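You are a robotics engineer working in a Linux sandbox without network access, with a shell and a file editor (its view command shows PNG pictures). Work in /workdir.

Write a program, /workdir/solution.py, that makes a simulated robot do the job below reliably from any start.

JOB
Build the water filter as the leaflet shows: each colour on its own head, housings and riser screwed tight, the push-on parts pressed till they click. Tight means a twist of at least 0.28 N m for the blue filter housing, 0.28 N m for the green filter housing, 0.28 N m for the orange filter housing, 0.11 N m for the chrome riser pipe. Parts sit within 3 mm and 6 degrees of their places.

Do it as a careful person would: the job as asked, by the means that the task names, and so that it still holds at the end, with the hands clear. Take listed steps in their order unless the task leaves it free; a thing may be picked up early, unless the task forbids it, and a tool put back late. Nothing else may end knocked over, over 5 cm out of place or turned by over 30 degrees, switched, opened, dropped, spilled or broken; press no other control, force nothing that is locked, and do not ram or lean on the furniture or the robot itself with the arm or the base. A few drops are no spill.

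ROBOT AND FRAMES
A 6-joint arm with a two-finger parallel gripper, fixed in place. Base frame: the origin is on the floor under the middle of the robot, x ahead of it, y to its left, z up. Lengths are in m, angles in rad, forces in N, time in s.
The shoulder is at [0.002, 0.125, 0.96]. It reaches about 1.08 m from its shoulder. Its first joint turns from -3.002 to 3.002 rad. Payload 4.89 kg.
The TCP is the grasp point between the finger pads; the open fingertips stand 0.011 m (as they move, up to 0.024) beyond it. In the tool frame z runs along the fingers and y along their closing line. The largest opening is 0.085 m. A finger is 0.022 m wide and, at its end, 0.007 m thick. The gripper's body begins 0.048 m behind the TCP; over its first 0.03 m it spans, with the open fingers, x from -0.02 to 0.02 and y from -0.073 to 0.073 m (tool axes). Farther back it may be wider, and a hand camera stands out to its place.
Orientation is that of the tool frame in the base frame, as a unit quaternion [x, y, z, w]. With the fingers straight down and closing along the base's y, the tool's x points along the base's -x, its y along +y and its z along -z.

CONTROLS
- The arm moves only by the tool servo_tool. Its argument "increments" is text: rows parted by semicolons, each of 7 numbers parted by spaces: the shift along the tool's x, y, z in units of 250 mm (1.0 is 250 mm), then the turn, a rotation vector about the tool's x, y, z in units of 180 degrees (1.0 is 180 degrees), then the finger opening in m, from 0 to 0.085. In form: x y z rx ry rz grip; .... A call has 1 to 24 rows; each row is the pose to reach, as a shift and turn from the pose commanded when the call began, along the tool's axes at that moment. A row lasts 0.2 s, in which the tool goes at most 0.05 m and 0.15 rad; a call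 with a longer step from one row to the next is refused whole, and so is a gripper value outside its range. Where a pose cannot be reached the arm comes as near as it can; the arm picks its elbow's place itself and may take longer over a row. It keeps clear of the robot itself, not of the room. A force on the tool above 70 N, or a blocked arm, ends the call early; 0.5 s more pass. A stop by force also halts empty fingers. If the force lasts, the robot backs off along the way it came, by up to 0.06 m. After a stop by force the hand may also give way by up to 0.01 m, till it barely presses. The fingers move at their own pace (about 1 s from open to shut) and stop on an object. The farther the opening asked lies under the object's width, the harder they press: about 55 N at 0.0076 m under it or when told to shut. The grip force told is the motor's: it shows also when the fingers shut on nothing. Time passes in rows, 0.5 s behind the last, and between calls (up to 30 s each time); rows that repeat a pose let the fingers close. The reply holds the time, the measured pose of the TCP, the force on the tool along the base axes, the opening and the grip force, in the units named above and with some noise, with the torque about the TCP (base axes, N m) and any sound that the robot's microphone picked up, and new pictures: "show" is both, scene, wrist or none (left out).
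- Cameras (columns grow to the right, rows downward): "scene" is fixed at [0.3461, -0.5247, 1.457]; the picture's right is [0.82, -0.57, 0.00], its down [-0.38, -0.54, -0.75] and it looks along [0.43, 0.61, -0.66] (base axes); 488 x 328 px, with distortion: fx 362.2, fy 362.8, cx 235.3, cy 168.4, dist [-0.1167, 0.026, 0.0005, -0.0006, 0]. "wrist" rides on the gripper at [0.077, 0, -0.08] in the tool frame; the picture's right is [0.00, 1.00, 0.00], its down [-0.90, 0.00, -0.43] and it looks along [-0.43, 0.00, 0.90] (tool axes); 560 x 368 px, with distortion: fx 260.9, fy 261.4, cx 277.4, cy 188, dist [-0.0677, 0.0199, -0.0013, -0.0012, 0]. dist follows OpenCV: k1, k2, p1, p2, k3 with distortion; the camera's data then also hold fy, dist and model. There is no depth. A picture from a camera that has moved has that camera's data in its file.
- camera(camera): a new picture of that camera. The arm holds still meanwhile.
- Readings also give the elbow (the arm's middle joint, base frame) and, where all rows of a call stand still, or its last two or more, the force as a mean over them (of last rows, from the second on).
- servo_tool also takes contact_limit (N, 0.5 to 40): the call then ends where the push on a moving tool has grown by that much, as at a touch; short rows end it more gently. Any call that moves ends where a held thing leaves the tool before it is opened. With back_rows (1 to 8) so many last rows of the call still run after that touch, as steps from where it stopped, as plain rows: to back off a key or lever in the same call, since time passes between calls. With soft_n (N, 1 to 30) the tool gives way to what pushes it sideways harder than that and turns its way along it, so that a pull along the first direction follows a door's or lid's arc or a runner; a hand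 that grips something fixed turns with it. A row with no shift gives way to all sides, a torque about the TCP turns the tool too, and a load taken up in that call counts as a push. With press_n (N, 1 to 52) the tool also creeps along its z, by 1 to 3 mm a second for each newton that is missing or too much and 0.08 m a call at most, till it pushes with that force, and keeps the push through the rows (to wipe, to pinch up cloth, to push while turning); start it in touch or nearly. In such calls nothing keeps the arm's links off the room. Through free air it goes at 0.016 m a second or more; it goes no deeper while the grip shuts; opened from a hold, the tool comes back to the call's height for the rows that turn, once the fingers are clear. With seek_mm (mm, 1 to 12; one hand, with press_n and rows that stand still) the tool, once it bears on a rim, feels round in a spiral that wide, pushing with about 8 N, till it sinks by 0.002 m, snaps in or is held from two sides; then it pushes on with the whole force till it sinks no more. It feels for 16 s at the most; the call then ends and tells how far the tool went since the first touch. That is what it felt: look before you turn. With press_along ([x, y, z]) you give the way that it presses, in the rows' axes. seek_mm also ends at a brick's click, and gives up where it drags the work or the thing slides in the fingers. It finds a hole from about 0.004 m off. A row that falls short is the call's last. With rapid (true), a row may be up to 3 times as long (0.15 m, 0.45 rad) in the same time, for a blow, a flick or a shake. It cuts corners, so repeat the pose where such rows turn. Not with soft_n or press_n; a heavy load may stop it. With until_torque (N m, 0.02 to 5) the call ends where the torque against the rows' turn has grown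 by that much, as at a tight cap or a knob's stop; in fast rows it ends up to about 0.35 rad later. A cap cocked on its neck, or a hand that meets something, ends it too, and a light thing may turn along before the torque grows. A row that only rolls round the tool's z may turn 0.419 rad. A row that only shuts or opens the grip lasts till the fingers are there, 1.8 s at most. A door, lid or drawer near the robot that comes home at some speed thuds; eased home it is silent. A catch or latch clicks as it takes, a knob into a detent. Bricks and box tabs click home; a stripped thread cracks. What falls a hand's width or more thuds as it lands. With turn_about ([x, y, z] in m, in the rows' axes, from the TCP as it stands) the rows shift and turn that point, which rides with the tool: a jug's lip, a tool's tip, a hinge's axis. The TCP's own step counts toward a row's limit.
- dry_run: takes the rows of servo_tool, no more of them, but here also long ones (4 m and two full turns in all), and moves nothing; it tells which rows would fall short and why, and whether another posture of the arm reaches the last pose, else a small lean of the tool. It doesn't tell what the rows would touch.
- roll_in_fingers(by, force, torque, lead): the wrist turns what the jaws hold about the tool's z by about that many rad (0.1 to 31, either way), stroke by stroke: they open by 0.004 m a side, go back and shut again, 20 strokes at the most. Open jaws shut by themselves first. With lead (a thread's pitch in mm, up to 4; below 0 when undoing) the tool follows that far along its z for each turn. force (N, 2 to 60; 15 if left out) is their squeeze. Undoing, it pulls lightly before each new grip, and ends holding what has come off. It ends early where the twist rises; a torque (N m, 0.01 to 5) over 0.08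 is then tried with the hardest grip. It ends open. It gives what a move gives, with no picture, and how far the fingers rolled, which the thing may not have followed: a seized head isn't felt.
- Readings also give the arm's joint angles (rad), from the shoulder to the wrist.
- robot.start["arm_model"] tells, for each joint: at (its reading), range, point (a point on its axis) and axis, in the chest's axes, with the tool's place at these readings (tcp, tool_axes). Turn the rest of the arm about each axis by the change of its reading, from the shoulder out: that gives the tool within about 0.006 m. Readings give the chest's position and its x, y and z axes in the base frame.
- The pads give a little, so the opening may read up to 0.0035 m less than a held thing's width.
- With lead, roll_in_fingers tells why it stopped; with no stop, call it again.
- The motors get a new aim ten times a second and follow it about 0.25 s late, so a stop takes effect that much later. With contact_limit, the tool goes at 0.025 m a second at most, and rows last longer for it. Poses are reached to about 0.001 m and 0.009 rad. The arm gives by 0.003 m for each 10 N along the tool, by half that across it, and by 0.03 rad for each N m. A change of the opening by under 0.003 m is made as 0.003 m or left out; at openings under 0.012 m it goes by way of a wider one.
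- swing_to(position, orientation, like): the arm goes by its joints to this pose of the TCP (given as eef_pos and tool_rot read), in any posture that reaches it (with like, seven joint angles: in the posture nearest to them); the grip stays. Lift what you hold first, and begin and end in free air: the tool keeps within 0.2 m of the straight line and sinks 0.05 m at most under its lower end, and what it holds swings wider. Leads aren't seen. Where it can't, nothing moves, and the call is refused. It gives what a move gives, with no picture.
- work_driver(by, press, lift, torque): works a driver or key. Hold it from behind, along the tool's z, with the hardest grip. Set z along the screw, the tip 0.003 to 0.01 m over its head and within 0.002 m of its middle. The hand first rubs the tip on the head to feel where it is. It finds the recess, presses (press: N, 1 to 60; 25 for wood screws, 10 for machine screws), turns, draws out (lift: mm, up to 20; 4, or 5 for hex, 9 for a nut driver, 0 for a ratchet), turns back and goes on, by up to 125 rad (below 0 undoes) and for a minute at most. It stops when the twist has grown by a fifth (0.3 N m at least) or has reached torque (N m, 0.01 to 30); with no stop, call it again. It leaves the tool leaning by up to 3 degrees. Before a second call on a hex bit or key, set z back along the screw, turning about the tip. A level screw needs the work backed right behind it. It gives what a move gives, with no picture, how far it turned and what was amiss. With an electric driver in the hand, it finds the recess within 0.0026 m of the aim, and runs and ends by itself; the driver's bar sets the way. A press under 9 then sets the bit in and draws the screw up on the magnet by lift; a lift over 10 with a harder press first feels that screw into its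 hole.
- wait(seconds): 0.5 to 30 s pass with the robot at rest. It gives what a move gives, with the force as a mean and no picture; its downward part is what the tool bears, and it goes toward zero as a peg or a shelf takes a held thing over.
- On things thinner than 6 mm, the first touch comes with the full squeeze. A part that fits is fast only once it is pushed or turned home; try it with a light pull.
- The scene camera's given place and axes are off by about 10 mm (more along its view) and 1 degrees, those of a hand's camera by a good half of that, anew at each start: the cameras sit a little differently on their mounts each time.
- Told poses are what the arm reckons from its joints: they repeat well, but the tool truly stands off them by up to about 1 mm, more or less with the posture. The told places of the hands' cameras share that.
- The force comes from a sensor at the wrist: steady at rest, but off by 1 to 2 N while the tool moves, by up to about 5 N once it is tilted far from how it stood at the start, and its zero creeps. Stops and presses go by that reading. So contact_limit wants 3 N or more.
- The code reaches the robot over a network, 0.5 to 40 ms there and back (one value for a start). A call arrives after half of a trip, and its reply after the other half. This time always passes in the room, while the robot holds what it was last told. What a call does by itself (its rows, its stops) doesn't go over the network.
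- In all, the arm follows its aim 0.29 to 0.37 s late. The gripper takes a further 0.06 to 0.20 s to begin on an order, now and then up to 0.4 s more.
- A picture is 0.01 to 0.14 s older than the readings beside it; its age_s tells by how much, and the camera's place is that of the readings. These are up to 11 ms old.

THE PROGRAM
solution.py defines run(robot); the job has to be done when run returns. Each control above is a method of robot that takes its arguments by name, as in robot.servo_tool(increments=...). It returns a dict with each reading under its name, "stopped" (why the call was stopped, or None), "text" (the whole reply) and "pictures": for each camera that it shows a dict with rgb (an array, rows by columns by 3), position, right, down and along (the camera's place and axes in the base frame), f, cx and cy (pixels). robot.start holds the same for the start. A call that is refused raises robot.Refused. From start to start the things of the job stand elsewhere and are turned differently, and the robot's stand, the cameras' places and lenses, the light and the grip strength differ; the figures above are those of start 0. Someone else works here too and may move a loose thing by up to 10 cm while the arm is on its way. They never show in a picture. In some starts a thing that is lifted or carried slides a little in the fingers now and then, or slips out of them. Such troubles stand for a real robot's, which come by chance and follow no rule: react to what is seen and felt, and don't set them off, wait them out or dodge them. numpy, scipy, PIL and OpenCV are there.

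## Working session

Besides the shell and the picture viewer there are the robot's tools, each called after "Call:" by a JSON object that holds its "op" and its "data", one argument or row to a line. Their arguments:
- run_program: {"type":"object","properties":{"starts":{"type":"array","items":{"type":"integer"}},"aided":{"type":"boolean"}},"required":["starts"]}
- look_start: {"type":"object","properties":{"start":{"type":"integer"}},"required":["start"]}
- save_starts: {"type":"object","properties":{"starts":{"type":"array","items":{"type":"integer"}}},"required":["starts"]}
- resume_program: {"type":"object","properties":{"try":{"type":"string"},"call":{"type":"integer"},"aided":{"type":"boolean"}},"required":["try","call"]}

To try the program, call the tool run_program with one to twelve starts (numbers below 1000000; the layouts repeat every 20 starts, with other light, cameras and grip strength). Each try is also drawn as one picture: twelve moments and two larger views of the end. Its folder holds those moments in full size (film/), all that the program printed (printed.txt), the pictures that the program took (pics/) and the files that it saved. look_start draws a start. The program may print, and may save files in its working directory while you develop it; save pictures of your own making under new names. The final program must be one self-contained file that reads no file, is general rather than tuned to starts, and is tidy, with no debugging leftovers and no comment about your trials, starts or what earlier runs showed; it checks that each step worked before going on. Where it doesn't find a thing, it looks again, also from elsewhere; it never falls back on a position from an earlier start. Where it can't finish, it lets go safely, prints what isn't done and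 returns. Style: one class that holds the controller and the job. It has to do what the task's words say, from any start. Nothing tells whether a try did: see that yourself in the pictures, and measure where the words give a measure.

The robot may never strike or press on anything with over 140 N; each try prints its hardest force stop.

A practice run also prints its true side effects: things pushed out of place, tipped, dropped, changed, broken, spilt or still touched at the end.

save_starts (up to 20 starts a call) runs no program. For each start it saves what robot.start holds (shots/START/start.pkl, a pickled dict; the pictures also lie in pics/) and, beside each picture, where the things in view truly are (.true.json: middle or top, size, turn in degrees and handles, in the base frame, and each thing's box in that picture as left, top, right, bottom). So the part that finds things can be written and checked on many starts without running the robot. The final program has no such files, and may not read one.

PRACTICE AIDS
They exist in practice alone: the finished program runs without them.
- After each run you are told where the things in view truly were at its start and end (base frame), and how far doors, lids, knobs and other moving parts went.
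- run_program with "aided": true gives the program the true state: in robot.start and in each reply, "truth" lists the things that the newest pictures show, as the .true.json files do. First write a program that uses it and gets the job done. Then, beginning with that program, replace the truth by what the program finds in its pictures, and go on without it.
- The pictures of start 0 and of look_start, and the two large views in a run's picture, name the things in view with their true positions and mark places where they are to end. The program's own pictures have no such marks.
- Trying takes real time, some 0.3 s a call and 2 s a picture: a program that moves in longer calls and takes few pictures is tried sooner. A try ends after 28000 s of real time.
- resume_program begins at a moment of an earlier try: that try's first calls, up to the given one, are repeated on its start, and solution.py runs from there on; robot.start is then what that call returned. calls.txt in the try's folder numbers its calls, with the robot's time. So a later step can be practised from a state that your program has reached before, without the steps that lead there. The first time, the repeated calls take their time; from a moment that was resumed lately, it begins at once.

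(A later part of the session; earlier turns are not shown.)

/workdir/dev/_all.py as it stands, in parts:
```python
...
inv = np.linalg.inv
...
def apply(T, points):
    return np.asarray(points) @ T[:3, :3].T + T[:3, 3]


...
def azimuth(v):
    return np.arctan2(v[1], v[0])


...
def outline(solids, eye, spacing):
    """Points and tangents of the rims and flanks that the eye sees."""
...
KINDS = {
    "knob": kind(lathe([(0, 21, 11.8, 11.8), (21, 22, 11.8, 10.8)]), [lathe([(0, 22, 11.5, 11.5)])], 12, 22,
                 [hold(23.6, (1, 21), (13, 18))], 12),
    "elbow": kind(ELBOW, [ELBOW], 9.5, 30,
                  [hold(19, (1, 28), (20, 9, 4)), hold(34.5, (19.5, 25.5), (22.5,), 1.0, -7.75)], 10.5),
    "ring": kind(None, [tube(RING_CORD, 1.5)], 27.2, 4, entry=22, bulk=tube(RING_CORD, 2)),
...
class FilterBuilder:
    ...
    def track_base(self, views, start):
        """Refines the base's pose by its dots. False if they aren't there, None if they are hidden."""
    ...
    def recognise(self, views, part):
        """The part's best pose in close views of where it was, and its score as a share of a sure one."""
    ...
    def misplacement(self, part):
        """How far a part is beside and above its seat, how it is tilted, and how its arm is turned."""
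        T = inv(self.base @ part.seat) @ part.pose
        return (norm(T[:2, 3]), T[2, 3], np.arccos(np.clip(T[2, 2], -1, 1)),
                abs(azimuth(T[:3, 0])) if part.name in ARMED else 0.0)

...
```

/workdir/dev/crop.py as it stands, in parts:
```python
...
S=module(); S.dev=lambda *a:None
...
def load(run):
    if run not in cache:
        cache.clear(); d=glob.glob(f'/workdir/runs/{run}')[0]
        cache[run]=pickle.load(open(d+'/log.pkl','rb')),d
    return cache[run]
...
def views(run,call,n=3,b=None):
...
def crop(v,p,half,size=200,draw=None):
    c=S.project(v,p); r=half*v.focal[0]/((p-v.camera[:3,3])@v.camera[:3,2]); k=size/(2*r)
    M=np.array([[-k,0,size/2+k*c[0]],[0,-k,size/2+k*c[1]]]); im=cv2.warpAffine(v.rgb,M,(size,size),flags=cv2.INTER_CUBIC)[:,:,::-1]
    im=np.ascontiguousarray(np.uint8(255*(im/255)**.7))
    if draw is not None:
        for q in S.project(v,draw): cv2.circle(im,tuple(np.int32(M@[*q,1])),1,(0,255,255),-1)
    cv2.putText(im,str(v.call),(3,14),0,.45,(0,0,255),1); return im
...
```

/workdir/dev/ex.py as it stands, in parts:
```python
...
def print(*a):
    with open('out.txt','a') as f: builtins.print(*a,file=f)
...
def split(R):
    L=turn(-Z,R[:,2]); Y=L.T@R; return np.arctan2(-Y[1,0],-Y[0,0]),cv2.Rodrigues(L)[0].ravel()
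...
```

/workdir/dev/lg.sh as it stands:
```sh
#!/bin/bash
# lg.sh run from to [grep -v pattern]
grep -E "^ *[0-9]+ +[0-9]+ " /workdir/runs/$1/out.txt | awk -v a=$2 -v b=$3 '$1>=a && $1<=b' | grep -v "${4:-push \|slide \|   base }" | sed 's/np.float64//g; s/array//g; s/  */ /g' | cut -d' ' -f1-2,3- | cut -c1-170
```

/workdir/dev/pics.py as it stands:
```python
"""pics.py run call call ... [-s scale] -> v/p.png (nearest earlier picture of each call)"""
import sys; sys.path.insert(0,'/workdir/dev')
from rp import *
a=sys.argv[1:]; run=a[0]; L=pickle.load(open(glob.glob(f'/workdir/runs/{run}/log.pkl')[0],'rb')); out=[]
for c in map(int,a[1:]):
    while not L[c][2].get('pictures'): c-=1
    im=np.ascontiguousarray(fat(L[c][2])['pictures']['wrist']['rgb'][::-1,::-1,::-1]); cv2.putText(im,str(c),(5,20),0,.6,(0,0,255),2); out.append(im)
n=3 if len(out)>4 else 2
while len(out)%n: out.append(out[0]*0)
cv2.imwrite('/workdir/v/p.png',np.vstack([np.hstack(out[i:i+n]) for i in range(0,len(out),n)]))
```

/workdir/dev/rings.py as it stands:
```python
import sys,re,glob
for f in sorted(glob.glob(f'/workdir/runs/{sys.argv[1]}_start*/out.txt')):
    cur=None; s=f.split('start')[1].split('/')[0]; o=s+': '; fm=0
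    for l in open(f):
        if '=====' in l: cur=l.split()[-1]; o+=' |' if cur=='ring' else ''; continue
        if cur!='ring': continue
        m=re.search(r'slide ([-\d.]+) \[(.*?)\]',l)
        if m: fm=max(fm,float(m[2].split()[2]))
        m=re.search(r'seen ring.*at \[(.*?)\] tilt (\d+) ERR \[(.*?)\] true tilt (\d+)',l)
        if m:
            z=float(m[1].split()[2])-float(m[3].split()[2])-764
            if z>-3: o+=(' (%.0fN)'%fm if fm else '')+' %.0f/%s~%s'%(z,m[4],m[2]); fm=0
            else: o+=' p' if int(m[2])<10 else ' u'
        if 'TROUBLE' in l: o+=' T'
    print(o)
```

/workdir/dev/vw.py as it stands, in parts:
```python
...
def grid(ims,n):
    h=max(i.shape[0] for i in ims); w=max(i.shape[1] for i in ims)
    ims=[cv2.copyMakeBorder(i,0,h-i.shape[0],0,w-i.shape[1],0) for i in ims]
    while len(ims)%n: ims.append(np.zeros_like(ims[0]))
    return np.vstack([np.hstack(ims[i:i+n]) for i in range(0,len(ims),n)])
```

```bash
cd /workdir; grep -n "===== 15" runs/028_start10/out.txt; dev/lg.sh 028_start10 1290 1500 "push " | cut -c1-150; cat src/c_arm.py
```

```text
522:1269 3097 ===== 15 chrome spout
1291 3155 base [0. 0. 0.] found 0.00 tint -1.00 0
1293 3160 base [-0.1 1.3 -0.2] found 0.65 tint 1.00 3
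1295 3165 base [0. 0. 0.] found 0.00 tint -1.00 0
1297 3169 base [0. 0. 0.] found 0.00 tint -1.00 0
1299 3174 base [0. 0. 0.] found 0.00 tint -1.00 0
1299 3174 TROUBLE the filter base is not where it was .2, 0.0, -0.01]
1302 3184 in hand 0.29 [ 1. -0.2 -0.4 0.9 -8.5 -0.9 -1.5]
1302 3185 in hand 0.29 [ 1. -0.2 -0.4 0.9 -8.5 -0.9 -1.5] at [ 817 -197 773] tilt 88 ERR [-0.8 -0.5 0.9] true tilt 88 yaw 29.0
1317 3212 seen spout [0.35 0.16 0. ] at [ 817 -196 748] tilt 88 ERR [-2.3 -0.2 -1.3] true tilt 87 yaw 31.0
1317 3212 offset [ 123.6 -131.2 87.6 104.5] False
1317 3212 plan ((1.5), ([ 0.025 , -60. , 0.024 , 0. , 0.0078, 0.012 , 4.7933]), False)
1320 3222 last look [0.55 0.66 0.8 0.64]
1329 3232 grip 0.0249 0.025 [ 0.1 0.1 -0.9]
1330 3234 lifted [-0.3 -0.2 -1.6]
1333 3248 base [-1.3 1. -0.1] found 0.50 tint 0.06 2
1335 3251 in hand 0.44 [ 1.8 0.5 -0.2 -1.7 35.8 3.2 -3.8]
1335 3251 in hand 0.44 [ 1.8 0.5 -0.2 -1.7 35.8 3.2 -3.8] at [759 -42 932] tilt 2 ERR [-0.5 -0.5 -1.5] true tilt 0 yaw -78.0
1335 3251 base [-1. 0.8 -0.6] found 1.00 tint 0.00 9
1338 3262 base [-0.7 0.2 -0.1] found 0.20 tint -1.00 0
1340 3266 base [0. 0. 0.] found 0.00 tint -1.00 0
1342 3271 base [-0.2 1.3 -0.2] found 0.65 tint 1.00 3
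1344 3275 base [0. 0. 0.] found 0.00 tint -1.00 0
1346 3279 base [0. 0. 0.] found 0.00 tint -1.00 0
1348 3284 base [0. 0. 0.] found 0.00 tint -1.00 0
1348 3284 TROUBLE the filter base is not where it was 24, 0.03, -0.01]
1351 3293 in hand 0.22 [-0.5 -1.5 -0.1 0.1 22.4 -0.3 2.7]
1351 3293 in hand 0.22 [-0.5 -1.5 -0.1 0.1 22.4 -0.3 2.7] at [ 814 -198 772] tilt 89 ERR [-2. 0.4 -1.2] true tilt 85 yaw 43.0
1366 3320 seen spout [0.32 0.15 0. ] at [ 816 -197 748] tilt 87 ERR [-3.2 -0.6 -0.8] true tilt 88 yaw 32.0
1366 3320 offset [ 124.8 -131.8 86.8 127.1] False
1366 3320 plan ((2.6), ([ 0.025 , 60. , 0.024 , 0. , 0.0076, 0.012 , 1.6209]), False)
1368 3327 last look [0.42 0.65 0.78 0.66]
1378 3338 grip 0.0249 0.025 [-0.1 0.7 0.1]
1379 3341 lifted [-0.8 0.2 -1.1]
1382 3355 base [-0.8 0.6 -0.1] found 1.00 tint 0.58 8
1387 3363 in hand 0.31 [ -0.7 -1.8 0. -1.3 7. -1.5 -56.6]
1387 3363 in hand 0.31 [ -0.7 -1.8 0. -1.3 7. -1.5 -56.6] at [757 -41 933] tilt 0 ERR [-2. -1.1 -0.3] true tilt 1 yaw -81.0
1387 3363 base [-0. -0.1 -0.5] found 1.00 tint 0.63 16
1411 3436 base [ 0.6 -1. 0.5] found 1.00 tint 0.78 56
1411 3439 seen spout [0.25 0.24 0.24 0.18 0.15] at [757 -42 920] tilt 2 ERR [-0.4 -5.8 4.1] true tilt 6 yaw -84.0
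1411 3439 offset [0.5 5.6 2.5 1.7] False
1413 3446 last look [0.52 0.46 0.48 0.66]
1423 3463 grip 0.0249 0.025 [0.2 1. 0.5]
1432 3515 ['heard: snap']
1444 3550 base [-0.1 -0. 0. ] found 0.98 tint 0.79 56
1444 3550 seen spout [0.41 0.39 0.34 0. ] at [758 -41 916] tilt 1 ERR [-1.6 -3.6 -0.4] true tilt 0 yaw -86.0
1444 3550 offset [1.2 0.6 1.2 2.9] True
1445 3553 end

ARM_GIVE = np.array([0.15, 0.15, 0.3]) * MM  # for each newton along the tool's axes


class FilterBuilder:
    """The arm's controller and the job."""

    def __init__(self, robot):
        self.robot = robot
        self.reply = robot.start
        self.grip = 0.085
        model = robot.start["arm_model"]
        self.joints = [i for i, (low, high) in enumerate(model["range"]) if high > low]
        chest = np.array(robot.start["chest position"])
        self.limits = np.array(model["range"])[self.joints]
        self.rest_angles = np.array(model["at"])[self.joints]
        self.rest_points = np.array(model["point"])[self.joints] + chest
        self.rest_axes = unit(np.array(model["axis"])[self.joints])
        self.rest_tool = pose(np.array(model["tcp"]) + chest, self.tool[:3, :3])
        self.correction = np.eye(4)  # from the camera's told pose to its true one
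        self.white = np.ones(3, np.float32)
        self.base, self.table = None, 0.0
        self.trays = {}
        self.parts = [SimpleNamespace(name=name, colour=colour, seat=pose(np.array(seat) * MM), pose=None,
                                      fast=False, done=False, moves=0, missed=[]) for name, colour, seat in STEPS]
        self.held, self.in_hand = None, np.eye(4)  # the part in the fingers, and its pose in the tool's frame
        self.way, self.taken_from = None, np.eye(4)  # its grasp, and where it was
        self.clicked = False
        self.mount = inv(self.tool) @ self.make_view(robot.start).told

    # ------------------------------------------------------------------------------ kinematics
    @property
    def tool(self):
        return pose(self.reply["eef_pos"], Rotation.from_quat(self.reply["tool_rot"]).as_matrix())

    @property
    def angles(self):
        return np.array(self.reply["joint angles"])[self.joints]

    def forward(self, angles):
        """The tool's pose, and a point on each joint's axis with that axis."""
        T, points, axes = np.eye(4), [], []
        for axis, point, change in zip(self.rest_axes, self.rest_points, angles - self.rest_angles):
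            points.append(apply(T, point))
            axes.append(T[:3, :3] @ axis)
            R = rot(axis * change)
            T = T @ pose(point - R @ point, R)
        return T @ self.rest_tool, np.array(points), np.array(axes)

    def solve(self, T):
        """Joint angles for a pose in the arm's present posture, or None if it is out of easy reach."""
        angles = self.rest_angles.copy()
        turn = azimuth(T[:3, 3]) - azimuth(self.rest_tool[:3, 3])
        angles[0] += turn
        angles[5] += turn - wrap(yaw_and_lean(T[:3, :3])[0] - yaw_and_lean(self.rest_tool[:3, :3])[0])
        for _ in range(25):
            now, points, axes = self.forward(angles)
            error = np.r_[T[:3, 3] - now[:3, 3], 0.3 * rotvec(T[:3, :3] @ now[:3, :3].T)]
            if norm(error) < 0.3 * MM:
                angles[5] = wrap(angles[5])
                inside = (angles > self.limits[:, 0] + 0.2).all() and (angles < self.limits[:, 1] - 0.2).all()
                return angles if inside and angles[2] > 0.33 else None
            J = np.vstack([np.cross(axes, now[:3, 3] - points).T, 0.3 * axes.T])
            step = np.linalg.solve(J.T @ J + 1e-4 * np.eye(6), J.T @ error)
            angles += step * min(1, 0.4 / abs(step).max())
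        return None

    def within_reach(self, T):
        """The pose, leant outward and turned as little as the arm needs; None if that doesn't help."""
        outward = np.cross(unit(T[:3, 3] * [1, 1, 0]), Z)
        for lean, turn in itertools.product(np.arange(0, 0.9, 0.1), (0, 0.35, -0.35)):
            leant = pose(T[:3, 3], rot(outward * lean) @ T[:3, :3] @ rot(turn * Z))
            if self.solve(leant) is not None:
                return leant
        return None

    def arc(self, start, goal):
        """Poses along a straight line, turning the way round that keeps the last joint in its range."""
        (yaw0, lean0), (yaw1, lean1) = yaw_and_lean(start[:3, :3]), yaw_and_lean(goal[:3, :3])
        q0, q1 = (self.angles if q is None else q for q in (self.solve(start), self.solve(goal)))
        turn = wrap(yaw1 - yaw0, (q1[0] - q1[5]) - (q0[0] - q0[5]))
        shift = goal[:3, 3] - start[:3, 3]
        count = int(max(norm(shift) / 0.045, (abs(turn) + norm(lean1 - lean0)) / 0.135)) + 1
        return [pose(start[:3, 3] + s * shift, hanging(yaw0 + s * turn, lean0 + s * (lean1 - lean0)))
                for s in np.arange(1, count + 1) / count]

    # --------------------------------------------------------------------------- keeping clear
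    def surroundings(self, ignored=None, wary=False):
        """What the hand has to keep clear of: floors and walls as boxes, and solids.

        The leaflet leans somewhere behind the base and the trays, and the window is to their left.
        Wary, the space in which a tall part could stand counts as filled while one is unaccounted for.
        """
        if self.base is None:
            return None
        floors = [box(self.base, (-2, -2, -1), (2, 2, -BASE_HEIGHT)),
                  box(self.base, (*-BASE_HALF, -BASE_HEIGHT), (*BASE_HALF, 0))]
        if wary and any(p.pose is None for p in self.parts if p.name in TALL):
            floors.append(box(self.base, (-2, -2, -1), (2, 2, 0.135 - BASE_HEIGHT)))
        solids = [placed(self.base, BASE_PEGS)]
        solids += [self.bulk(p) for p in self.parts if p.pose is not None and p is not ignored]
        walls, backs, left = [], [0.09] * 3, -0.55
        for name, T in self.trays.items():
            w, d = TRAY_HALVES[name]
            floors.append(box(T, (-w, -d, 0), (w, d, TRAY_FLOOR)))
            for low, high in (((-w, -d), (0.003 - w, d)), ((w - 0.003, -d), (w, d)),
                              ((-w, -d), (w, 0.003 - d)), ((-w, d - 0.003), (w, d))):
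                walls.append(box(T, (*low, 0), (*high, TRAY_RIM)))
            if name == "fittings":
                solids.append(placed(T, np.vstack([POSTS, TRAY_PEGS])))
            corners = apply(inv(self.base) @ T, list(itertools.product((-w, w), (-d, d), (0,))))
            side = 2 if corners[:, 0].mean() > 0 else 0
            backs[side] = max(backs[side], corners[:, 1].max() + 0.02)
            left = min(left, corners[:, 0].min() - 0.08)
        loose = [apply(inv(self.base), p.pose[:3, 3]) for p in self.parts if p.pose is not None and not p.done]
        for back, (low, high) in zip(backs, ((-2, -0.14), (-0.14, 0.14), (0.14, 2))):
            back = max([back] + [y + 0.03 for x, y, _ in loose if low - 0.03 < x < high + 0.03])
            leaning = self.base @ pose([0, back, -BASE_HEIGHT], rot(-0.54 * X))
            walls.append(box(leaning, (low, 0, 0), (high, 0.3, 0.32)))
        walls.append(box(self.base, (-2, -2, -1), (left, 2, 1)))
        return SimpleNamespace(floors=np.array(floors), walls=np.array(walls), solids=np.vstack(solids))

    @staticmethod
    def gaps(world, balls):
        """The least distance of the balls from the floors, and from everything else."""
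        points, radii = balls[:, :3], balls[:, 3]
        ends = world.solids[:, :6].reshape(-1, 2, 3)
        near = ((ends.max(1) > (points - radii[:, None]).min(0) - 0.06)
                & (ends.min(1) < (points + radii[:, None]).max(0) + 0.06)).all(1)
        others = box_distance(world.walls, points)
        if near.any():
            others = np.minimum(others, solid_distance(world.solids[near], points))
        return (box_distance(world.floors, points) - radii).min(), (others - radii).min()

    def arm_balls(self, T):
        """Balls that cover the forearm and the wrist at this pose of the tool; None out of reach."""
        angles = self.solve(T)
        if angles is None:
            return None
        elbow, first, second = self.forward(angles)[1][2:5]
        last = apply(T, HAND_BALLS[3, :3])
        return np.c_[np.vstack([np.linspace(elbow, first, 5), np.linspace(first, second, 3)[1:], (second + last) / 2]),
                     [0.06, 0.05, 0.05, 0.05, 0.065, 0.045, 0.065, 0.045]]

    def clearance(self, world, T):
        """The room left round the arm, the hand and what it holds, with the tool at T."""
        arm = self.arm_balls(T)
        if arm is None or world is None:
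            return -1.0 if arm is None else 1.0
        hand = hand_balls(round(max(self.grip, self.reply["opening"]), 3))
        if self.held is not None:
            skin = skin_points(KINDS[self.held.name].bulk, 8 * MM)
            hand = np.vstack([hand, as_balls(apply(self.in_hand, skin))])
        return min(*self.gaps(world, moved(T, hand)), *self.gaps(world, arm))

    def floor_under(self, point):
        world = self.surroundings()
        tops = world.floors[:, 0, 2] + world.floors[:, 4, 2]
        return max(top for floor, top in zip(world.floors, tops)
                   if box_distance(floor[None], np.array([[*point[:2], top]]))[0] < MM)

    # ---------------------------------------------------------------------------------- motion
    def servo(self, rows, **options):
        """Runs rows of (shift, rotation vector) in the tool's axes; returns why it stopped early."""
        text = "; ".join(" ".join(f"{v:.6f}" for v in (*row[:3] / 0.25, *row[3:] / np.pi, self.grip)) for row in rows)
        self.reply = self.robot.servo_tool(increments=text, **options)
        self.clicked |= any(sound in self.reply["text"] for sound in ("snap", "click"))
        if self.held is not None and ("left the tool" in self.reply["text"] or self.reply["opening"] < 2 * MM):
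            self.held.pose, self.held = None, None
            raise RuntimeError("it slipped out of the fingers")
        return self.reply["stopped"]

    def follow(self, poses, step=0.046, turn=0.14, **options):
        """Goes through the poses; returns why it stopped early."""
        path, last = [], self.tool
        for goal in poses:
            shift, spin = goal[:3, 3] - last[:3, 3], rotvec(last[:3, :3].T @ goal[:3, :3])
            count = int(max(norm(shift) / step, norm(spin) / turn)) + 1
            path += [pose(last[:3, 3] + s * shift, last[:3, :3] @ rot(s * spin))
                     for s in np.arange(1, count + 1) / count]
            last = goal
        path.append(last)
        while path:
            rows = [self.step_to(T) for T in path[:24]]
            lead = int(max(norm(rows[0][:3]) / 0.049, norm(rows[0][3:]) / 0.148))
            if lead:
                path.insert(0, self.tool @ nudge(rows[0] / (lead + 1)))
                continue
            if self.servo(rows, **options):
                return self.reply["text"]
            path = path[24:]
        return None

    def step_to(self, goal):
        step = inv(self.tool) @ goal
        return np.r_[step[:3, 3], rotvec(step[:3, :3])]

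    def reach(self, goal):
        """A short move that ends right on the pose; it gives way to a touch."""
        self.follow([goal], contact_limit=7)
        for _ in range(3):
            error = self.step_to(goal)
            if norm(error[:3]) > 4 * MM:
                raise RuntimeError("the hand met something on its way")
            if norm(error[:3]) < 0.4 * MM and norm(error[3:]) < 0.005:
                break
            self.servo([0.6 * error] * 2)

    def travel(self, goal):
        """Goes up, across and down to the goal, no higher than it must to keep clear."""
        world, start = self.surroundings(self.held, wary=True), self.tool
        needs = [min(self.clearance(world, T) - MM, 5 * MM) for T in (start, goal)]
        best, route = -0.016, None
        for top in min(start[2, 3], goal[2, 3]) + np.arange(0, 0.4, 0.03):
            up, over = (self.within_reach(shifted(T, max(top - T[2, 3], 0) * Z)) for T in (start, goal))
            if up is None or over is None:
                break
            legs = [self.arc(start, up), [up] + self.arc(up, over), [over] + self.arc(over, goal)]
            spare = np.inf
            for need, T in ((n, T) for n, leg in zip((0.02, *needs), (legs[1], legs[0], legs[2])) for T in leg):
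                spare = min(spare, (self.clearance(world, T) - need) * (1 if need > 0.01 else 4))
                if spare < best:
                    break
            if spare > best:
                best, route = spare, [T for leg in legs for T in leg]
            if spare >= 0:
                break
        if best < 0: dev("travel spare", best)  # DEV
        if route is None:
            raise RuntimeError("there is no free way for the arm")
        if self.follow(route):
            dev(self.reply["text"])  # DEV
            raise RuntimeError("the arm was stopped on its way")

        self.grip = float(np.clip(opening, 0, 0.085))
        self.servo([np.zeros(6)] * 3)
        return self.reply["opening"]

    def still_force(self):
        self.servo([np.zeros(6)] * 3)
        return np.array(self.reply.get("mean force", self.reply["force"]))

    def bear(self, zero, sink=0.0, relieve=(1, 1, 0)):
        """One step down that gives way to the force along the chosen axes; returns the force after it."""
        R = self.tool[:3, :3]
        give = ARM_GIVE * (R.T @ ((self.reply["force"] - zero) * relieve))
        self.servo([np.r_[0.8 * give - sink * R[2], np.zeros(3)]] * 2)
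        return self.reply["force"] - zero

    def relax(self, zero):
        for _ in range(4):
            if norm(self.reply["force"] - zero) > 2.5:
                self.bear(zero, relieve=(1, 1, 1))
```

```bash
cd /workdir; cat > dev/t16.py <<'E'
"""t16.py run:call:idx ... on-seat fit drawn"""
import sys; sys.path.insert(0,'/workdir/dev')
from crop import *
out=[]
for a in sys.argv[1:]:
    a=a.split(':'); b,V=views(a[0],int(a[1]),3); p=b.parts[int(a[2])]
    b.track_base(V,b.base); p.pose=b.base@p.seat; S.dev=print
    T,su=b.recognise(V,p); p.pose=T; S.dev=lambda *a:None
    L,_=load(a[0]); tr=[e[2]['truth'] for e in L[:int(a[1])+1] if e[2].get('truth')][-1]
    y=lambda n:[t['yaw'] for t in tr if n in t['name']]
    print(a,'sure %.2f'%su,np.round(np.array(b.misplacement(p))*[1e3,1e3,57.3,57.3],1),'yaw %.1f base %.1f'%(np.degrees(S.azimuth(T[:3,0]))-0,np.degrees(S.azimuth(b.base[:3,0]))),y(p.name),y('base'))
    m=S.apply(T,[0,-.025,.045] if p.name=='spout' else [0,-.007,.02])
    for v in V:
        pts=S.apply(T,S.outline(S.KINDS[p.name].edges,S.apply(S.inv(T),v.camera[:3,3]),.003)[0])
        out+=[crop(v,m,.05,250),crop(v,m,.05,250,pts)]
cv2.imwrite('/workdir/v/p.png',grid(out,6))
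E
for s in 9 16; do grep "seen spout" runs/028_start$s/out.txt | tail -3 | cut -c1-150; done; python dev/t16.py 028_start10:1411:15 028_start10:1444:15 028_start9:1473:15 028_start16:1393:15
```

```text
1397 3725   seen spout [0.4  0.27 0.  ] at [862 -62 745] tilt 90 ERR [ 1.1 -0.3 -1. ] true tilt 90 yaw -53.0
1440 3842   seen spout [0.4  0.38 0.32 0.  ] at [800 127 918] tilt 3 ERR [ 2.3 -1.8  2. ] true tilt 6 yaw -89.0
1474 3968   seen spout [0.78 0.78 0.66 0.  ] at [802 126 917] tilt 1 ERR [ 0.9 -0.8  1.3] true tilt 0 yaw -89.0
1322 3316   seen spout [0.33 0.29 0.  ] at [ 793 -224  744] tilt 91 ERR [ 1.7 -0.6 -2. ] true tilt 90 yaw 156.0
1366 3427   seen spout [0.86 0.85 0.4  0.  ] at [712 -24 917] tilt 4 ERR [ 1.3 -0.6  1. ] true tilt 5 yaw -97.0
1394 3521   seen spout [0.83 0.82 0.61 0.  ] at [715 -24 917] tilt 1 ERR [ 1.6 -1.2  1.2] true tilt 0 yaw -101.0
   base [-0. -0.  0.] found 1.00 tint 0.78 56
  seen spout [0.25 0.25 0.25 0.18 0.15] 
['028_start10', '1411', '15'] sure 1.41 [0.5 5.6 2.5 1.7] yaw -75.9 base -77.6 [-84.0] [-78.0]
   base [-0.  -0.  -0.1] found 0.98 tint 0.78 53
  seen spout [0.39 0.39 0.34 0.  ] 
['028_start10', '1444', '15'] sure 2.17 [ 1.  -0.4  0.4  1.2] yaw -78.8 base -77.6 [-86.0] [-78.0]
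   base [ 0.  -0.  -0.1] found 0.99 tint 0.86 56
  seen spout [0.57 0.55 0.55 0.  ] 
['028_start9', '1473', '15'] sure 3.16 [0.2 1.6 0.1 0.9] yaw -88.7 base -89.5 [-89.0] [-90.0]
   base [-0. -0.  0.] found 1.00 tint 1.00 56
  seen spout [0.63 0.6  0.6  0.  ] 
['028_start16', '1393', '15'] sure 3.51 [0.1 1.4 0.1 0.6] yaw -100.6 base -101.2 [-101.0] [-101.0]
```

View /workdir/v/p.png

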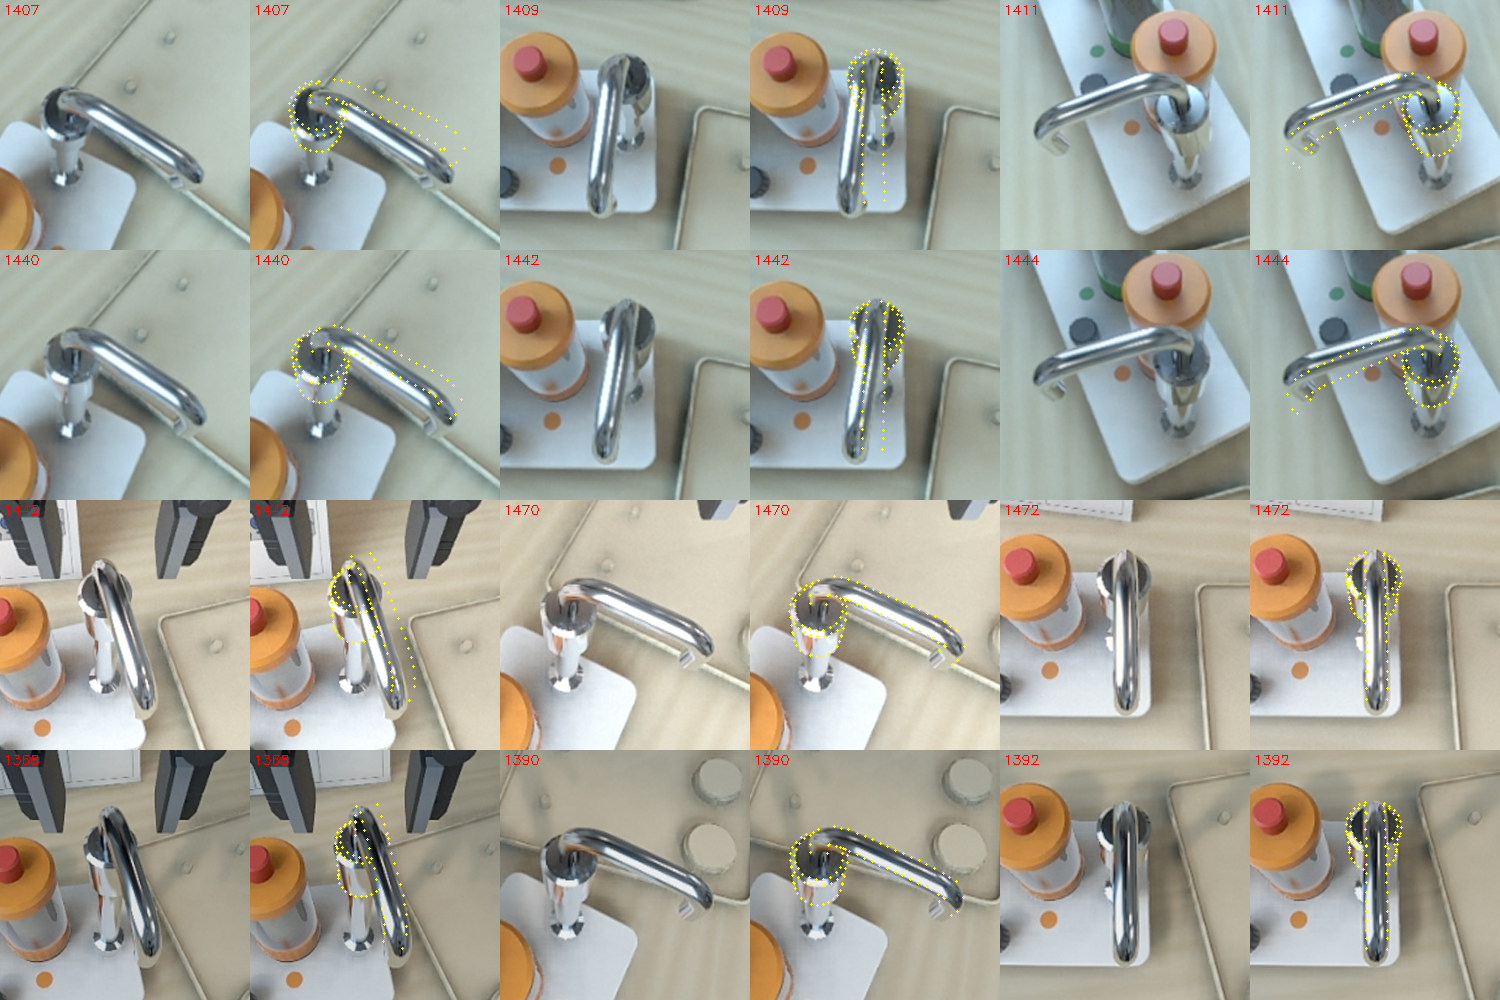

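```bash
cd /workdir; python dev/crop.py 028_start2:172:688,383,792:45:1 028_start2:187:688,383,792:45:1 028_start2:288:688,383,792:45:1 028_start5:178:807,180,793:45:1 028_start2:139:691,-22,771:45:1 028_start2:203:688,383,792:45:1; python dev/rings.py 028 | cut -c1-330
```

```text
10:  | p u 10/12~11 (31N) 6/14~11 (19N) -0/1~1 -0/0~3 | p u 7/14~13 (15N) 1/3~2 -0/0~3 | p u 10/8~6 (19N) 0/1~3 -0/0~3
13: 
14: 
15: 
16:  | p u 9/10~9 (17N) 2/3~4 1/1~3 | p u 11/5~5 (8N) 3/1~2 -0/0~4 | p u 10/10~10 (10N) 3/2~3 0/0~2
17: 
18: 
19:  | p u 10/10~9 (13N) 4/2~3 2/1~2 | p u 10/10~10 (11N) 3/3~2 0/0~2 | p u 8/14~13 (33N) 8/14~13 7/14~13 7/14~13 7/14~13 7/14~13 7/14~13 7/14~13 7/14~13 7/14~12
2: 
5: 
8: 
9:  | p u 9/13~12 (16N) 4/4~4 2/4~2 | p u 9/7~5 (16N) 4/4~4 1/2~3 -0/0~2 | p u 8/16~14 (20N) 2/4~3 -0/1~3
```

View /workdir/v/p.png

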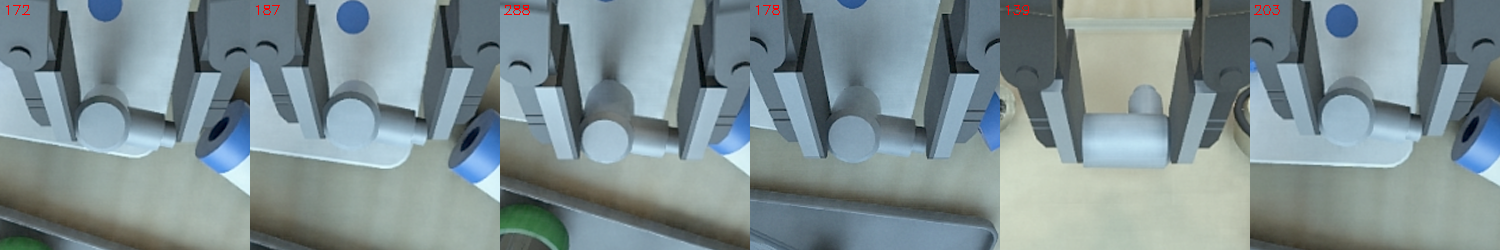

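```bash
cd /workdir; grep -n "=====" runs/028_start19/out.txt; dev/lg.sh 028_start19 520 680 "xxxx" | cut -c1-150 | head -90
```

```text
21:  65  218 ===== 0 black knob
64: 144  369 ===== 1 grey elbow
104: 249  561 ===== 2 black ring
148: 371  787 ===== 3 black ring
193: 496 1022 ===== 4 black ring
 523 1078 seen ring [0.91 0.91 0. ] at [ 570 -184 750] tilt 24 ERR [0.6 0.1 0.2] true tilt 24 yaw -90.0
 523 1078 offset [227. -14.2 23.7 0. ] False
 523 1078 plan ((5.3), ([0.0041, 1. , 0. ]), False)
 526 1085 last look [0.99 0.99 0.98 0.99]
 535 1096 grip 0.0064 0.0055 [-0.3 -0.2 0.4]
 536 1099 lifted [-0.4 0.4 0.3]
 538 1110 base [-0.2 0.2 -0.2] found 1.00 tint 1.00 16
 543 1120 in hand 0.98 [ -0.2 0.2 -0.4 -17.8 0. -0.8 0. ]
 543 1120 in hand 0.98 [ -0.2 0.2 -0.4 -17.8 0. -0.8 0. ] at [727 -19 798] tilt 1 ERR [0.8 0.1 0.1] true tilt 1 yaw 8.0
 543 1120 base [-0.1 -0.1 -0.2] found 1.00 tint 1.00 16
 556 1145 base [0.3 0. 0.4] found 0.94 tint 0.94 48
 556 1148 seen ring [1.28 1.28 1.27 1.27 1.27] at [726 -20 774] tilt 13 ERR [1.4 0.4 2. ] true tilt 14 yaw 8.0
 556 1148 offset [ 0.3 9.5 12.9 0. ] False
 558 1152 base [ 0.3 0. -0.3] found 1.00 tint 1.00 16
 566 1171 slide 9.1 [-2. 1.2 5.2]
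 567 1173 slide 9.0 [-3. 1.2 9.6]
 568 1176 slide 8.7 [-3.8 1.5 11.4]
 569 1178 slide 8.3 [-4.5 -0.2 15.2]
 570 1181 slide 8.1 [-2.1 0.3 17.5]
 571 1183 slide 8.0 [-3.4 0.5 22. ]
 572 1186 slide 7.9 [-3.9 0.7 24.2]
 573 1188 slide 7.8 [-2. 1.7 28.2]
 574 1190 slide 7.6 [-1.9 -0.3 32.6]
 586 1212 base [-0.2 -0.1 0.7] found 0.97 tint 0.92 48
 586 1215 seen ring [1.28 1.28 1.28 1.27 1.27] at [726 -20 772] tilt 13 ERR [ 0.3 -0.5 -0.3] true tilt 14 yaw 8.0
 586 1215 offset [ 0.2 7.2 13.3 0. ] False
 588 1219 base [-0.1 -0.1 0.1] found 1.00 tint 0.18 16
 590 1223 base [-0.1 0.4 0.2] found 1.00 tint 0.99 12
 596 1232 base [ 0.1 -0.4 0.1] found 0.99 tint 0.93 48
 596 1236 seen ring [1.28 1.28 1.28 1.27 1.27] at [726 -20 772] tilt 13 ERR [ 1.3 -0.6 1. ] true tilt 14 yaw 8.0
 596 1236 offset [ 0.2 7.4 12.8 0. ] False
 599 1242 base [-0.1 -0.2 0.1] found 1.00 tint 0.22 19
 601 1246 base [-0.1 0.5 -0.1] found 0.95 tint 0.98 12
 607 1255 base [ 0.1 -0.6 -0.2] found 0.93 tint 0.92 48
 607 1256 seen ring [1.28 1.28 1.28 1.27 1.26] at [726 -20 772] tilt 13 ERR [ 1.2 -0.6 0.7] true tilt 14 yaw 8.0
 607 1256 offset [ 0.2 7.2 13.5 0. ] False
 610 1262 base [-0.3 -0.1 0.3] found 1.00 tint 0.21 17
 612 1266 base [-0.3 0.2 0. ] found 1.00 tint 0.99 12
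 618 1276 base [ 0.4 -0.2 -0.8] found 1.00 tint 0.93 48
 618 1277 seen ring [1.28 1.28 1.28 1.27 1.26] at [726 -20 772] tilt 13 ERR [ 1.1 -0.5 1.1] true tilt 14 yaw 8.0
 618 1277 offset [ 0.2 7.6 12.7 0. ] False
 621 1283 base [-0.5 -0.3 1.6] found 1.00 tint 0.19 21
 623 1287 base [-0.3 0.5 -0. ] found 1.00 tint 0.99 12
 629 1297 base [ 0.1 -0.5 1.4] found 0.99 tint 0.93 48
 629 1300 seen ring [1.28 1.27 1.27 1.27 1.27] at [726 -19 772] tilt 13 ERR [ 1.3 -0.5 0.7] true tilt 14 yaw 8.0
 629 1300 offset [ 0.2 7.1 13.4 0. ] False
 631 1303 base [ 0.1 -0.2 1.3] found 1.00 tint 0.16 13
 633 1307 base [-0.3 0.2 0.2] found 1.00 tint 0.99 12
 639 1316 base [ 0.3 -0.1 -0.7] found 0.98 tint 0.92 48
 639 1319 seen ring [1.28 1.28 1.28 1.28 1.27] at [726 -19 772] tilt 13 ERR [ 1.3 -0.5 0.7] true tilt 14 yaw 8.0
 639 1319 offset [ 0.2 7.2 13.3 0. ] False
 641 1322 base [-0.2 -0.2 0.2] found 1.00 tint 0.23 17
 643 1325 base [-0.2 0. -0.2] found 1.00 tint 1.00 12
 649 1335 base [ 0.4 -0. -0.2] found 1.00 tint 0.93 48
 649 1336 seen ring [1.28 1.28 1.28 1.27 1.27] at [726 -20 772] tilt 13 ERR [ 1.2 -0.6 1. ] true tilt 14 yaw 8.0
 649 1337 offset [ 0.2 7.5 13.4 0. ] False
 652 1343 base [-0.1 -0.1 0.3] found 1.00 tint 0.20 21
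 654 1347 base [-0.2 -0.1 0. ] found 1.00 tint 0.99 13
 660 1357 base [ 0.1 -0. 0.1] found 0.99 tint 0.93 48
 660 1358 seen ring [1.28 1.28 1.28 1.27 1.26] at [726 -19 772] tilt 13 ERR [ 1.2 -0.5 0.9] true tilt 14 yaw 8.0
 660 1358 offset [ 0.2 7.4 12.7 0. ] False
 663 1364 base [-0.5 -0.2 0.9] found 1.00 tint 0.22 20
 665 1368 base [ 0. 0.7 -0.2] found 1.00 tint 1.00 12
 671 1379 base [ 0.1 -0.5 -0.5] found 0.96 tint 0.92 48
 671 1380 seen ring [1.28 1.28 1.27 1.26 1.25] at [726 -20 772] tilt 12 ERR [ 1.4 -0.6 1.1] true tilt 14 yaw 8.0
 671 1380 offset [ 0.2 7.6 12.3 0. ] False
 673 1384 base [-0.3 -0.4 1.2] found 0.96 tint 0.24 22
 675 1387 base [-0.1 -0.2 -0. ] found 1.00 tint 0.99 12
 678 1392 end
```

```bash
cd /workdir; python dev/pics.py 028_start19 588 599 558 590; cp v/p.png v/q.png; python dev/pics.py 028_start10 1335 1333 1338 1342
```

```text
(no output)
```

View /workdir/v/q.png

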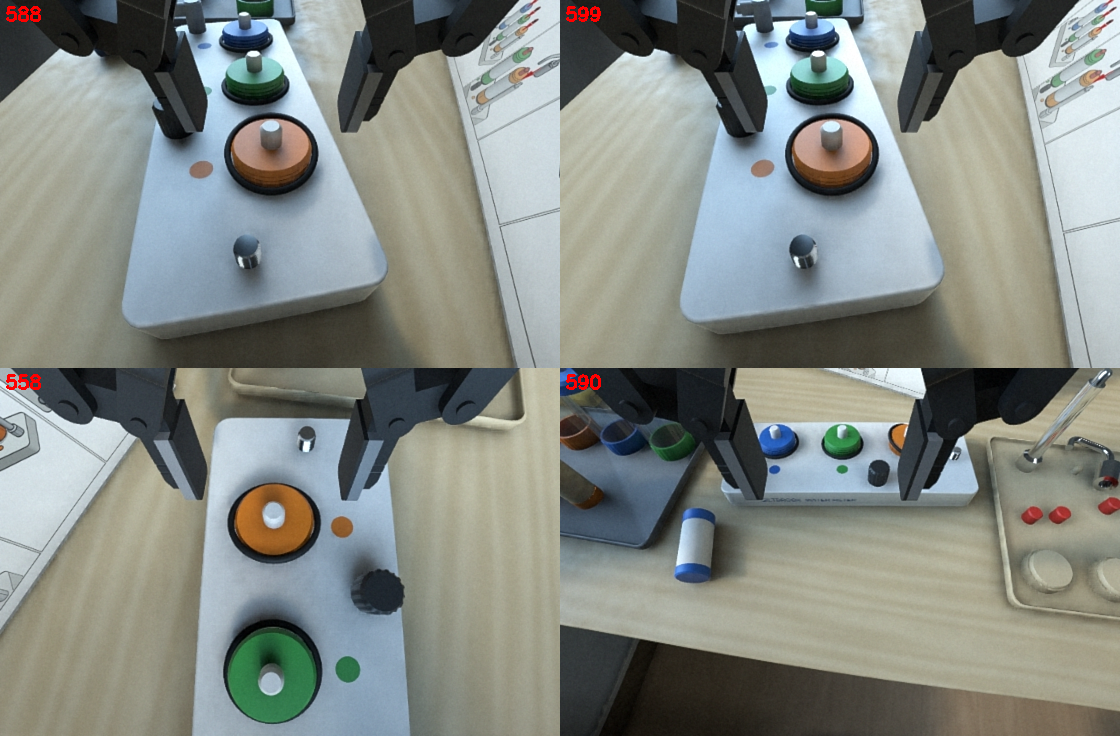

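View /workdir/v/p.png

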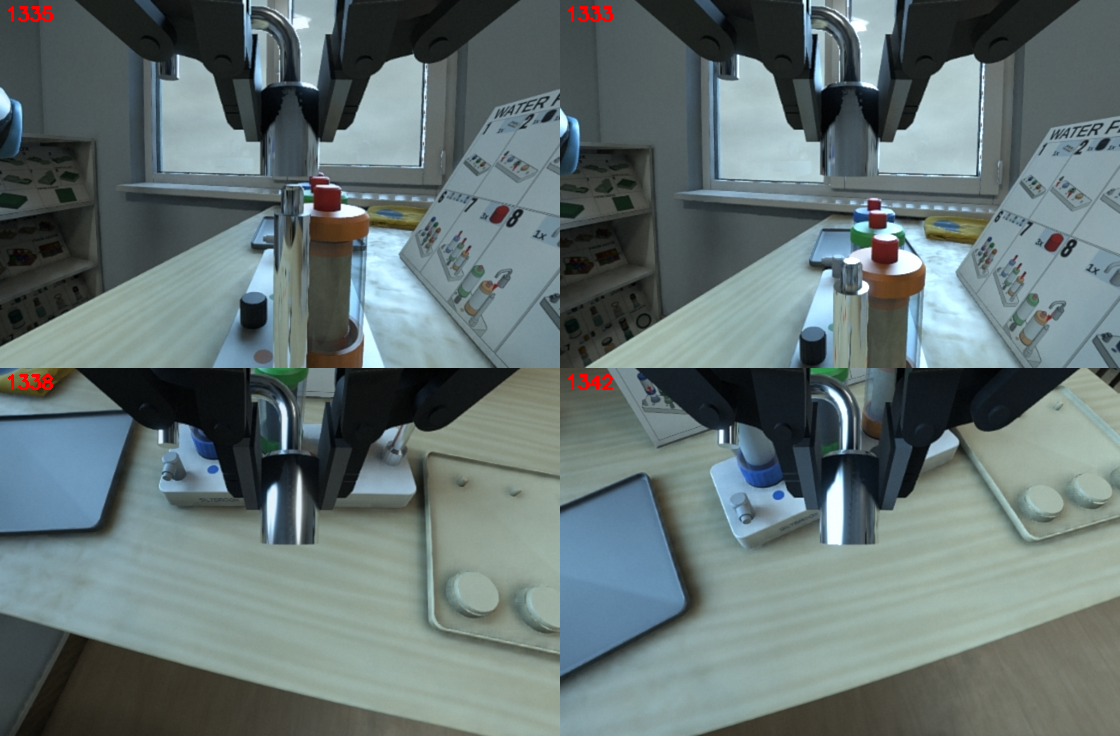

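```bash
cd /workdir; cat dev/ed.py; cat dev/stats.py; python dev/stats.py 028 | cut -c1-260; cp -r src old/src_028
```

```text
def sub(f,a,b):
    s=open(f).read(); assert s.count(a)==1,(f,a,s.count(a)); open(f,'w').write(s.replace(a,b))
def between(f,a,b,new):
    s=open(f).read(); i=s.index(a); j=s.index(b,i+1); open(f,'w').write(s[:i]+new+s[j:])
A,B,C,D,F,P,J=['/workdir/src/%s.py'%n for n in 'a_head b_parts c_arm d_look e_find f_plan g_job'.split()]
import sys,re,glob,collections,numpy as np
np.set_printoptions(suppress=True,linewidth=200,precision=2)
seen=collections.defaultdict(list); hand=collections.defaultdict(list)
for f in sorted(glob.glob(f'/workdir/runs/{sys.argv[1]}_start*/out.txt')):
    cur=None; s=f.split('start')[1].split('/')[0]
    for l in open(f):
        if '=====' in l: cur=l.split()[-1]
        m=re.search(r'^ *(\d+).*seen (\w+) \[ *([\d.]+).*tilt (\d+) ERR \[(.*?)\] true tilt (\d+)',l)
        if m: seen[m[2],int(m[6])>45].append((float(m[3]),np.linalg.norm(np.array(m[5].split(),float)),abs(int(m[4])-int(m[6])),s+':'+m[1]))
        m=re.search(r'^ *(\d+).*in hand ([\d.]+) \[(.*?)\] at.*tilt (\d+) ERR \[(.*?)\] true tilt (\d+)',l)
        if m and int(m[6])<150: hand[cur].append((float(m[2]),np.linalg.norm(np.array(m[5].split(),float)),abs(int(m[4])-int(m[6])),s+':'+m[1]))
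for title,D in (('seen',seen),('hand',hand)):
    for k in sorted(D):
        v=[x for x in D[k] if x[2]<150]; g=[x for x in v if x[1]<4 and x[2]<6]; b=[x for x in v if x not in g]
        print(title,k,len(v),'good score pct',np.percentile([x[0] for x in g] or [0],[0,10,50]),'BAD',[(x[3],x[0],round(x[1]),x[2]) for x in b][:7])
seen ('cap', False) 19 good score pct [0.53 0.55 0.59] BAD []
seen ('cartridge', False) 18 good score pct [0.41 0.5  0.66] BAD []
seen ('cartridge', True) 5 good score pct [0.34 0.35 0.37] BAD []
seen ('elbow', False) 120 good score pct [0.25 0.25 0.32] BAD [('13:192', 0.28, 141, 84), ('13:198', 0.21, 152, 77), ('13:216', 0.24, 157, 77), ('13:224', 0.26, 160, 78), ('13:232', 0.27, 162, 77), ('13:240', 0.26, 162, 77), ('13:248', 0.26, 163, 77)]
seen ('elbow', True) 22 good score pct [0.21 0.27 0.42] BAD []
seen ('housing', False) 27 good score pct [0.46 0.51 0.58] BAD []
seen ('housing', True) 1 good score pct [0.43 0.43 0.43] BAD []
seen ('ring', False) 69 good score pct [0.84 0.9  1.24] BAD []
seen ('riser', False) 9 good score pct [0.26 0.3  0.45] BAD []
seen ('spout', False) 6 good score pct [0.4  0.4  0.78] BAD [('10:1411', 0.25, 7, 4)]
seen ('spout', True) 5 good score pct [0.32 0.32 0.33] BAD []
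hand cap 10 good score pct [0.44 0.5  0.63] BAD [('9:1305', 0.57, 4, 9)]
hand cartridge 12 good score pct [0.16 0.25 0.64] BAD []
hand elbow 30 good score pct [0.03 0.17 0.34] BAD [('16:231', 0.12, 4, 1), ('2:172', 0.31, 3, 7), ('2:187', 0.24, 4, 8), ('2:203', 0.19, 3, 9), ('2:216', 0.27, 3, 10), ('2:229', 0.27, 2, 9), ('2:238', 0.23, 2, 10)]
hand housing 19 good score pct [0.3  0.34 0.42] BAD []
hand ring 12 good score pct [0.83 0.87 0.98] BAD []
hand riser 3 good score pct [0.29 0.3  0.35] BAD []
hand spout 6 good score pct [0.22 0.26 0.38] BAD []
```

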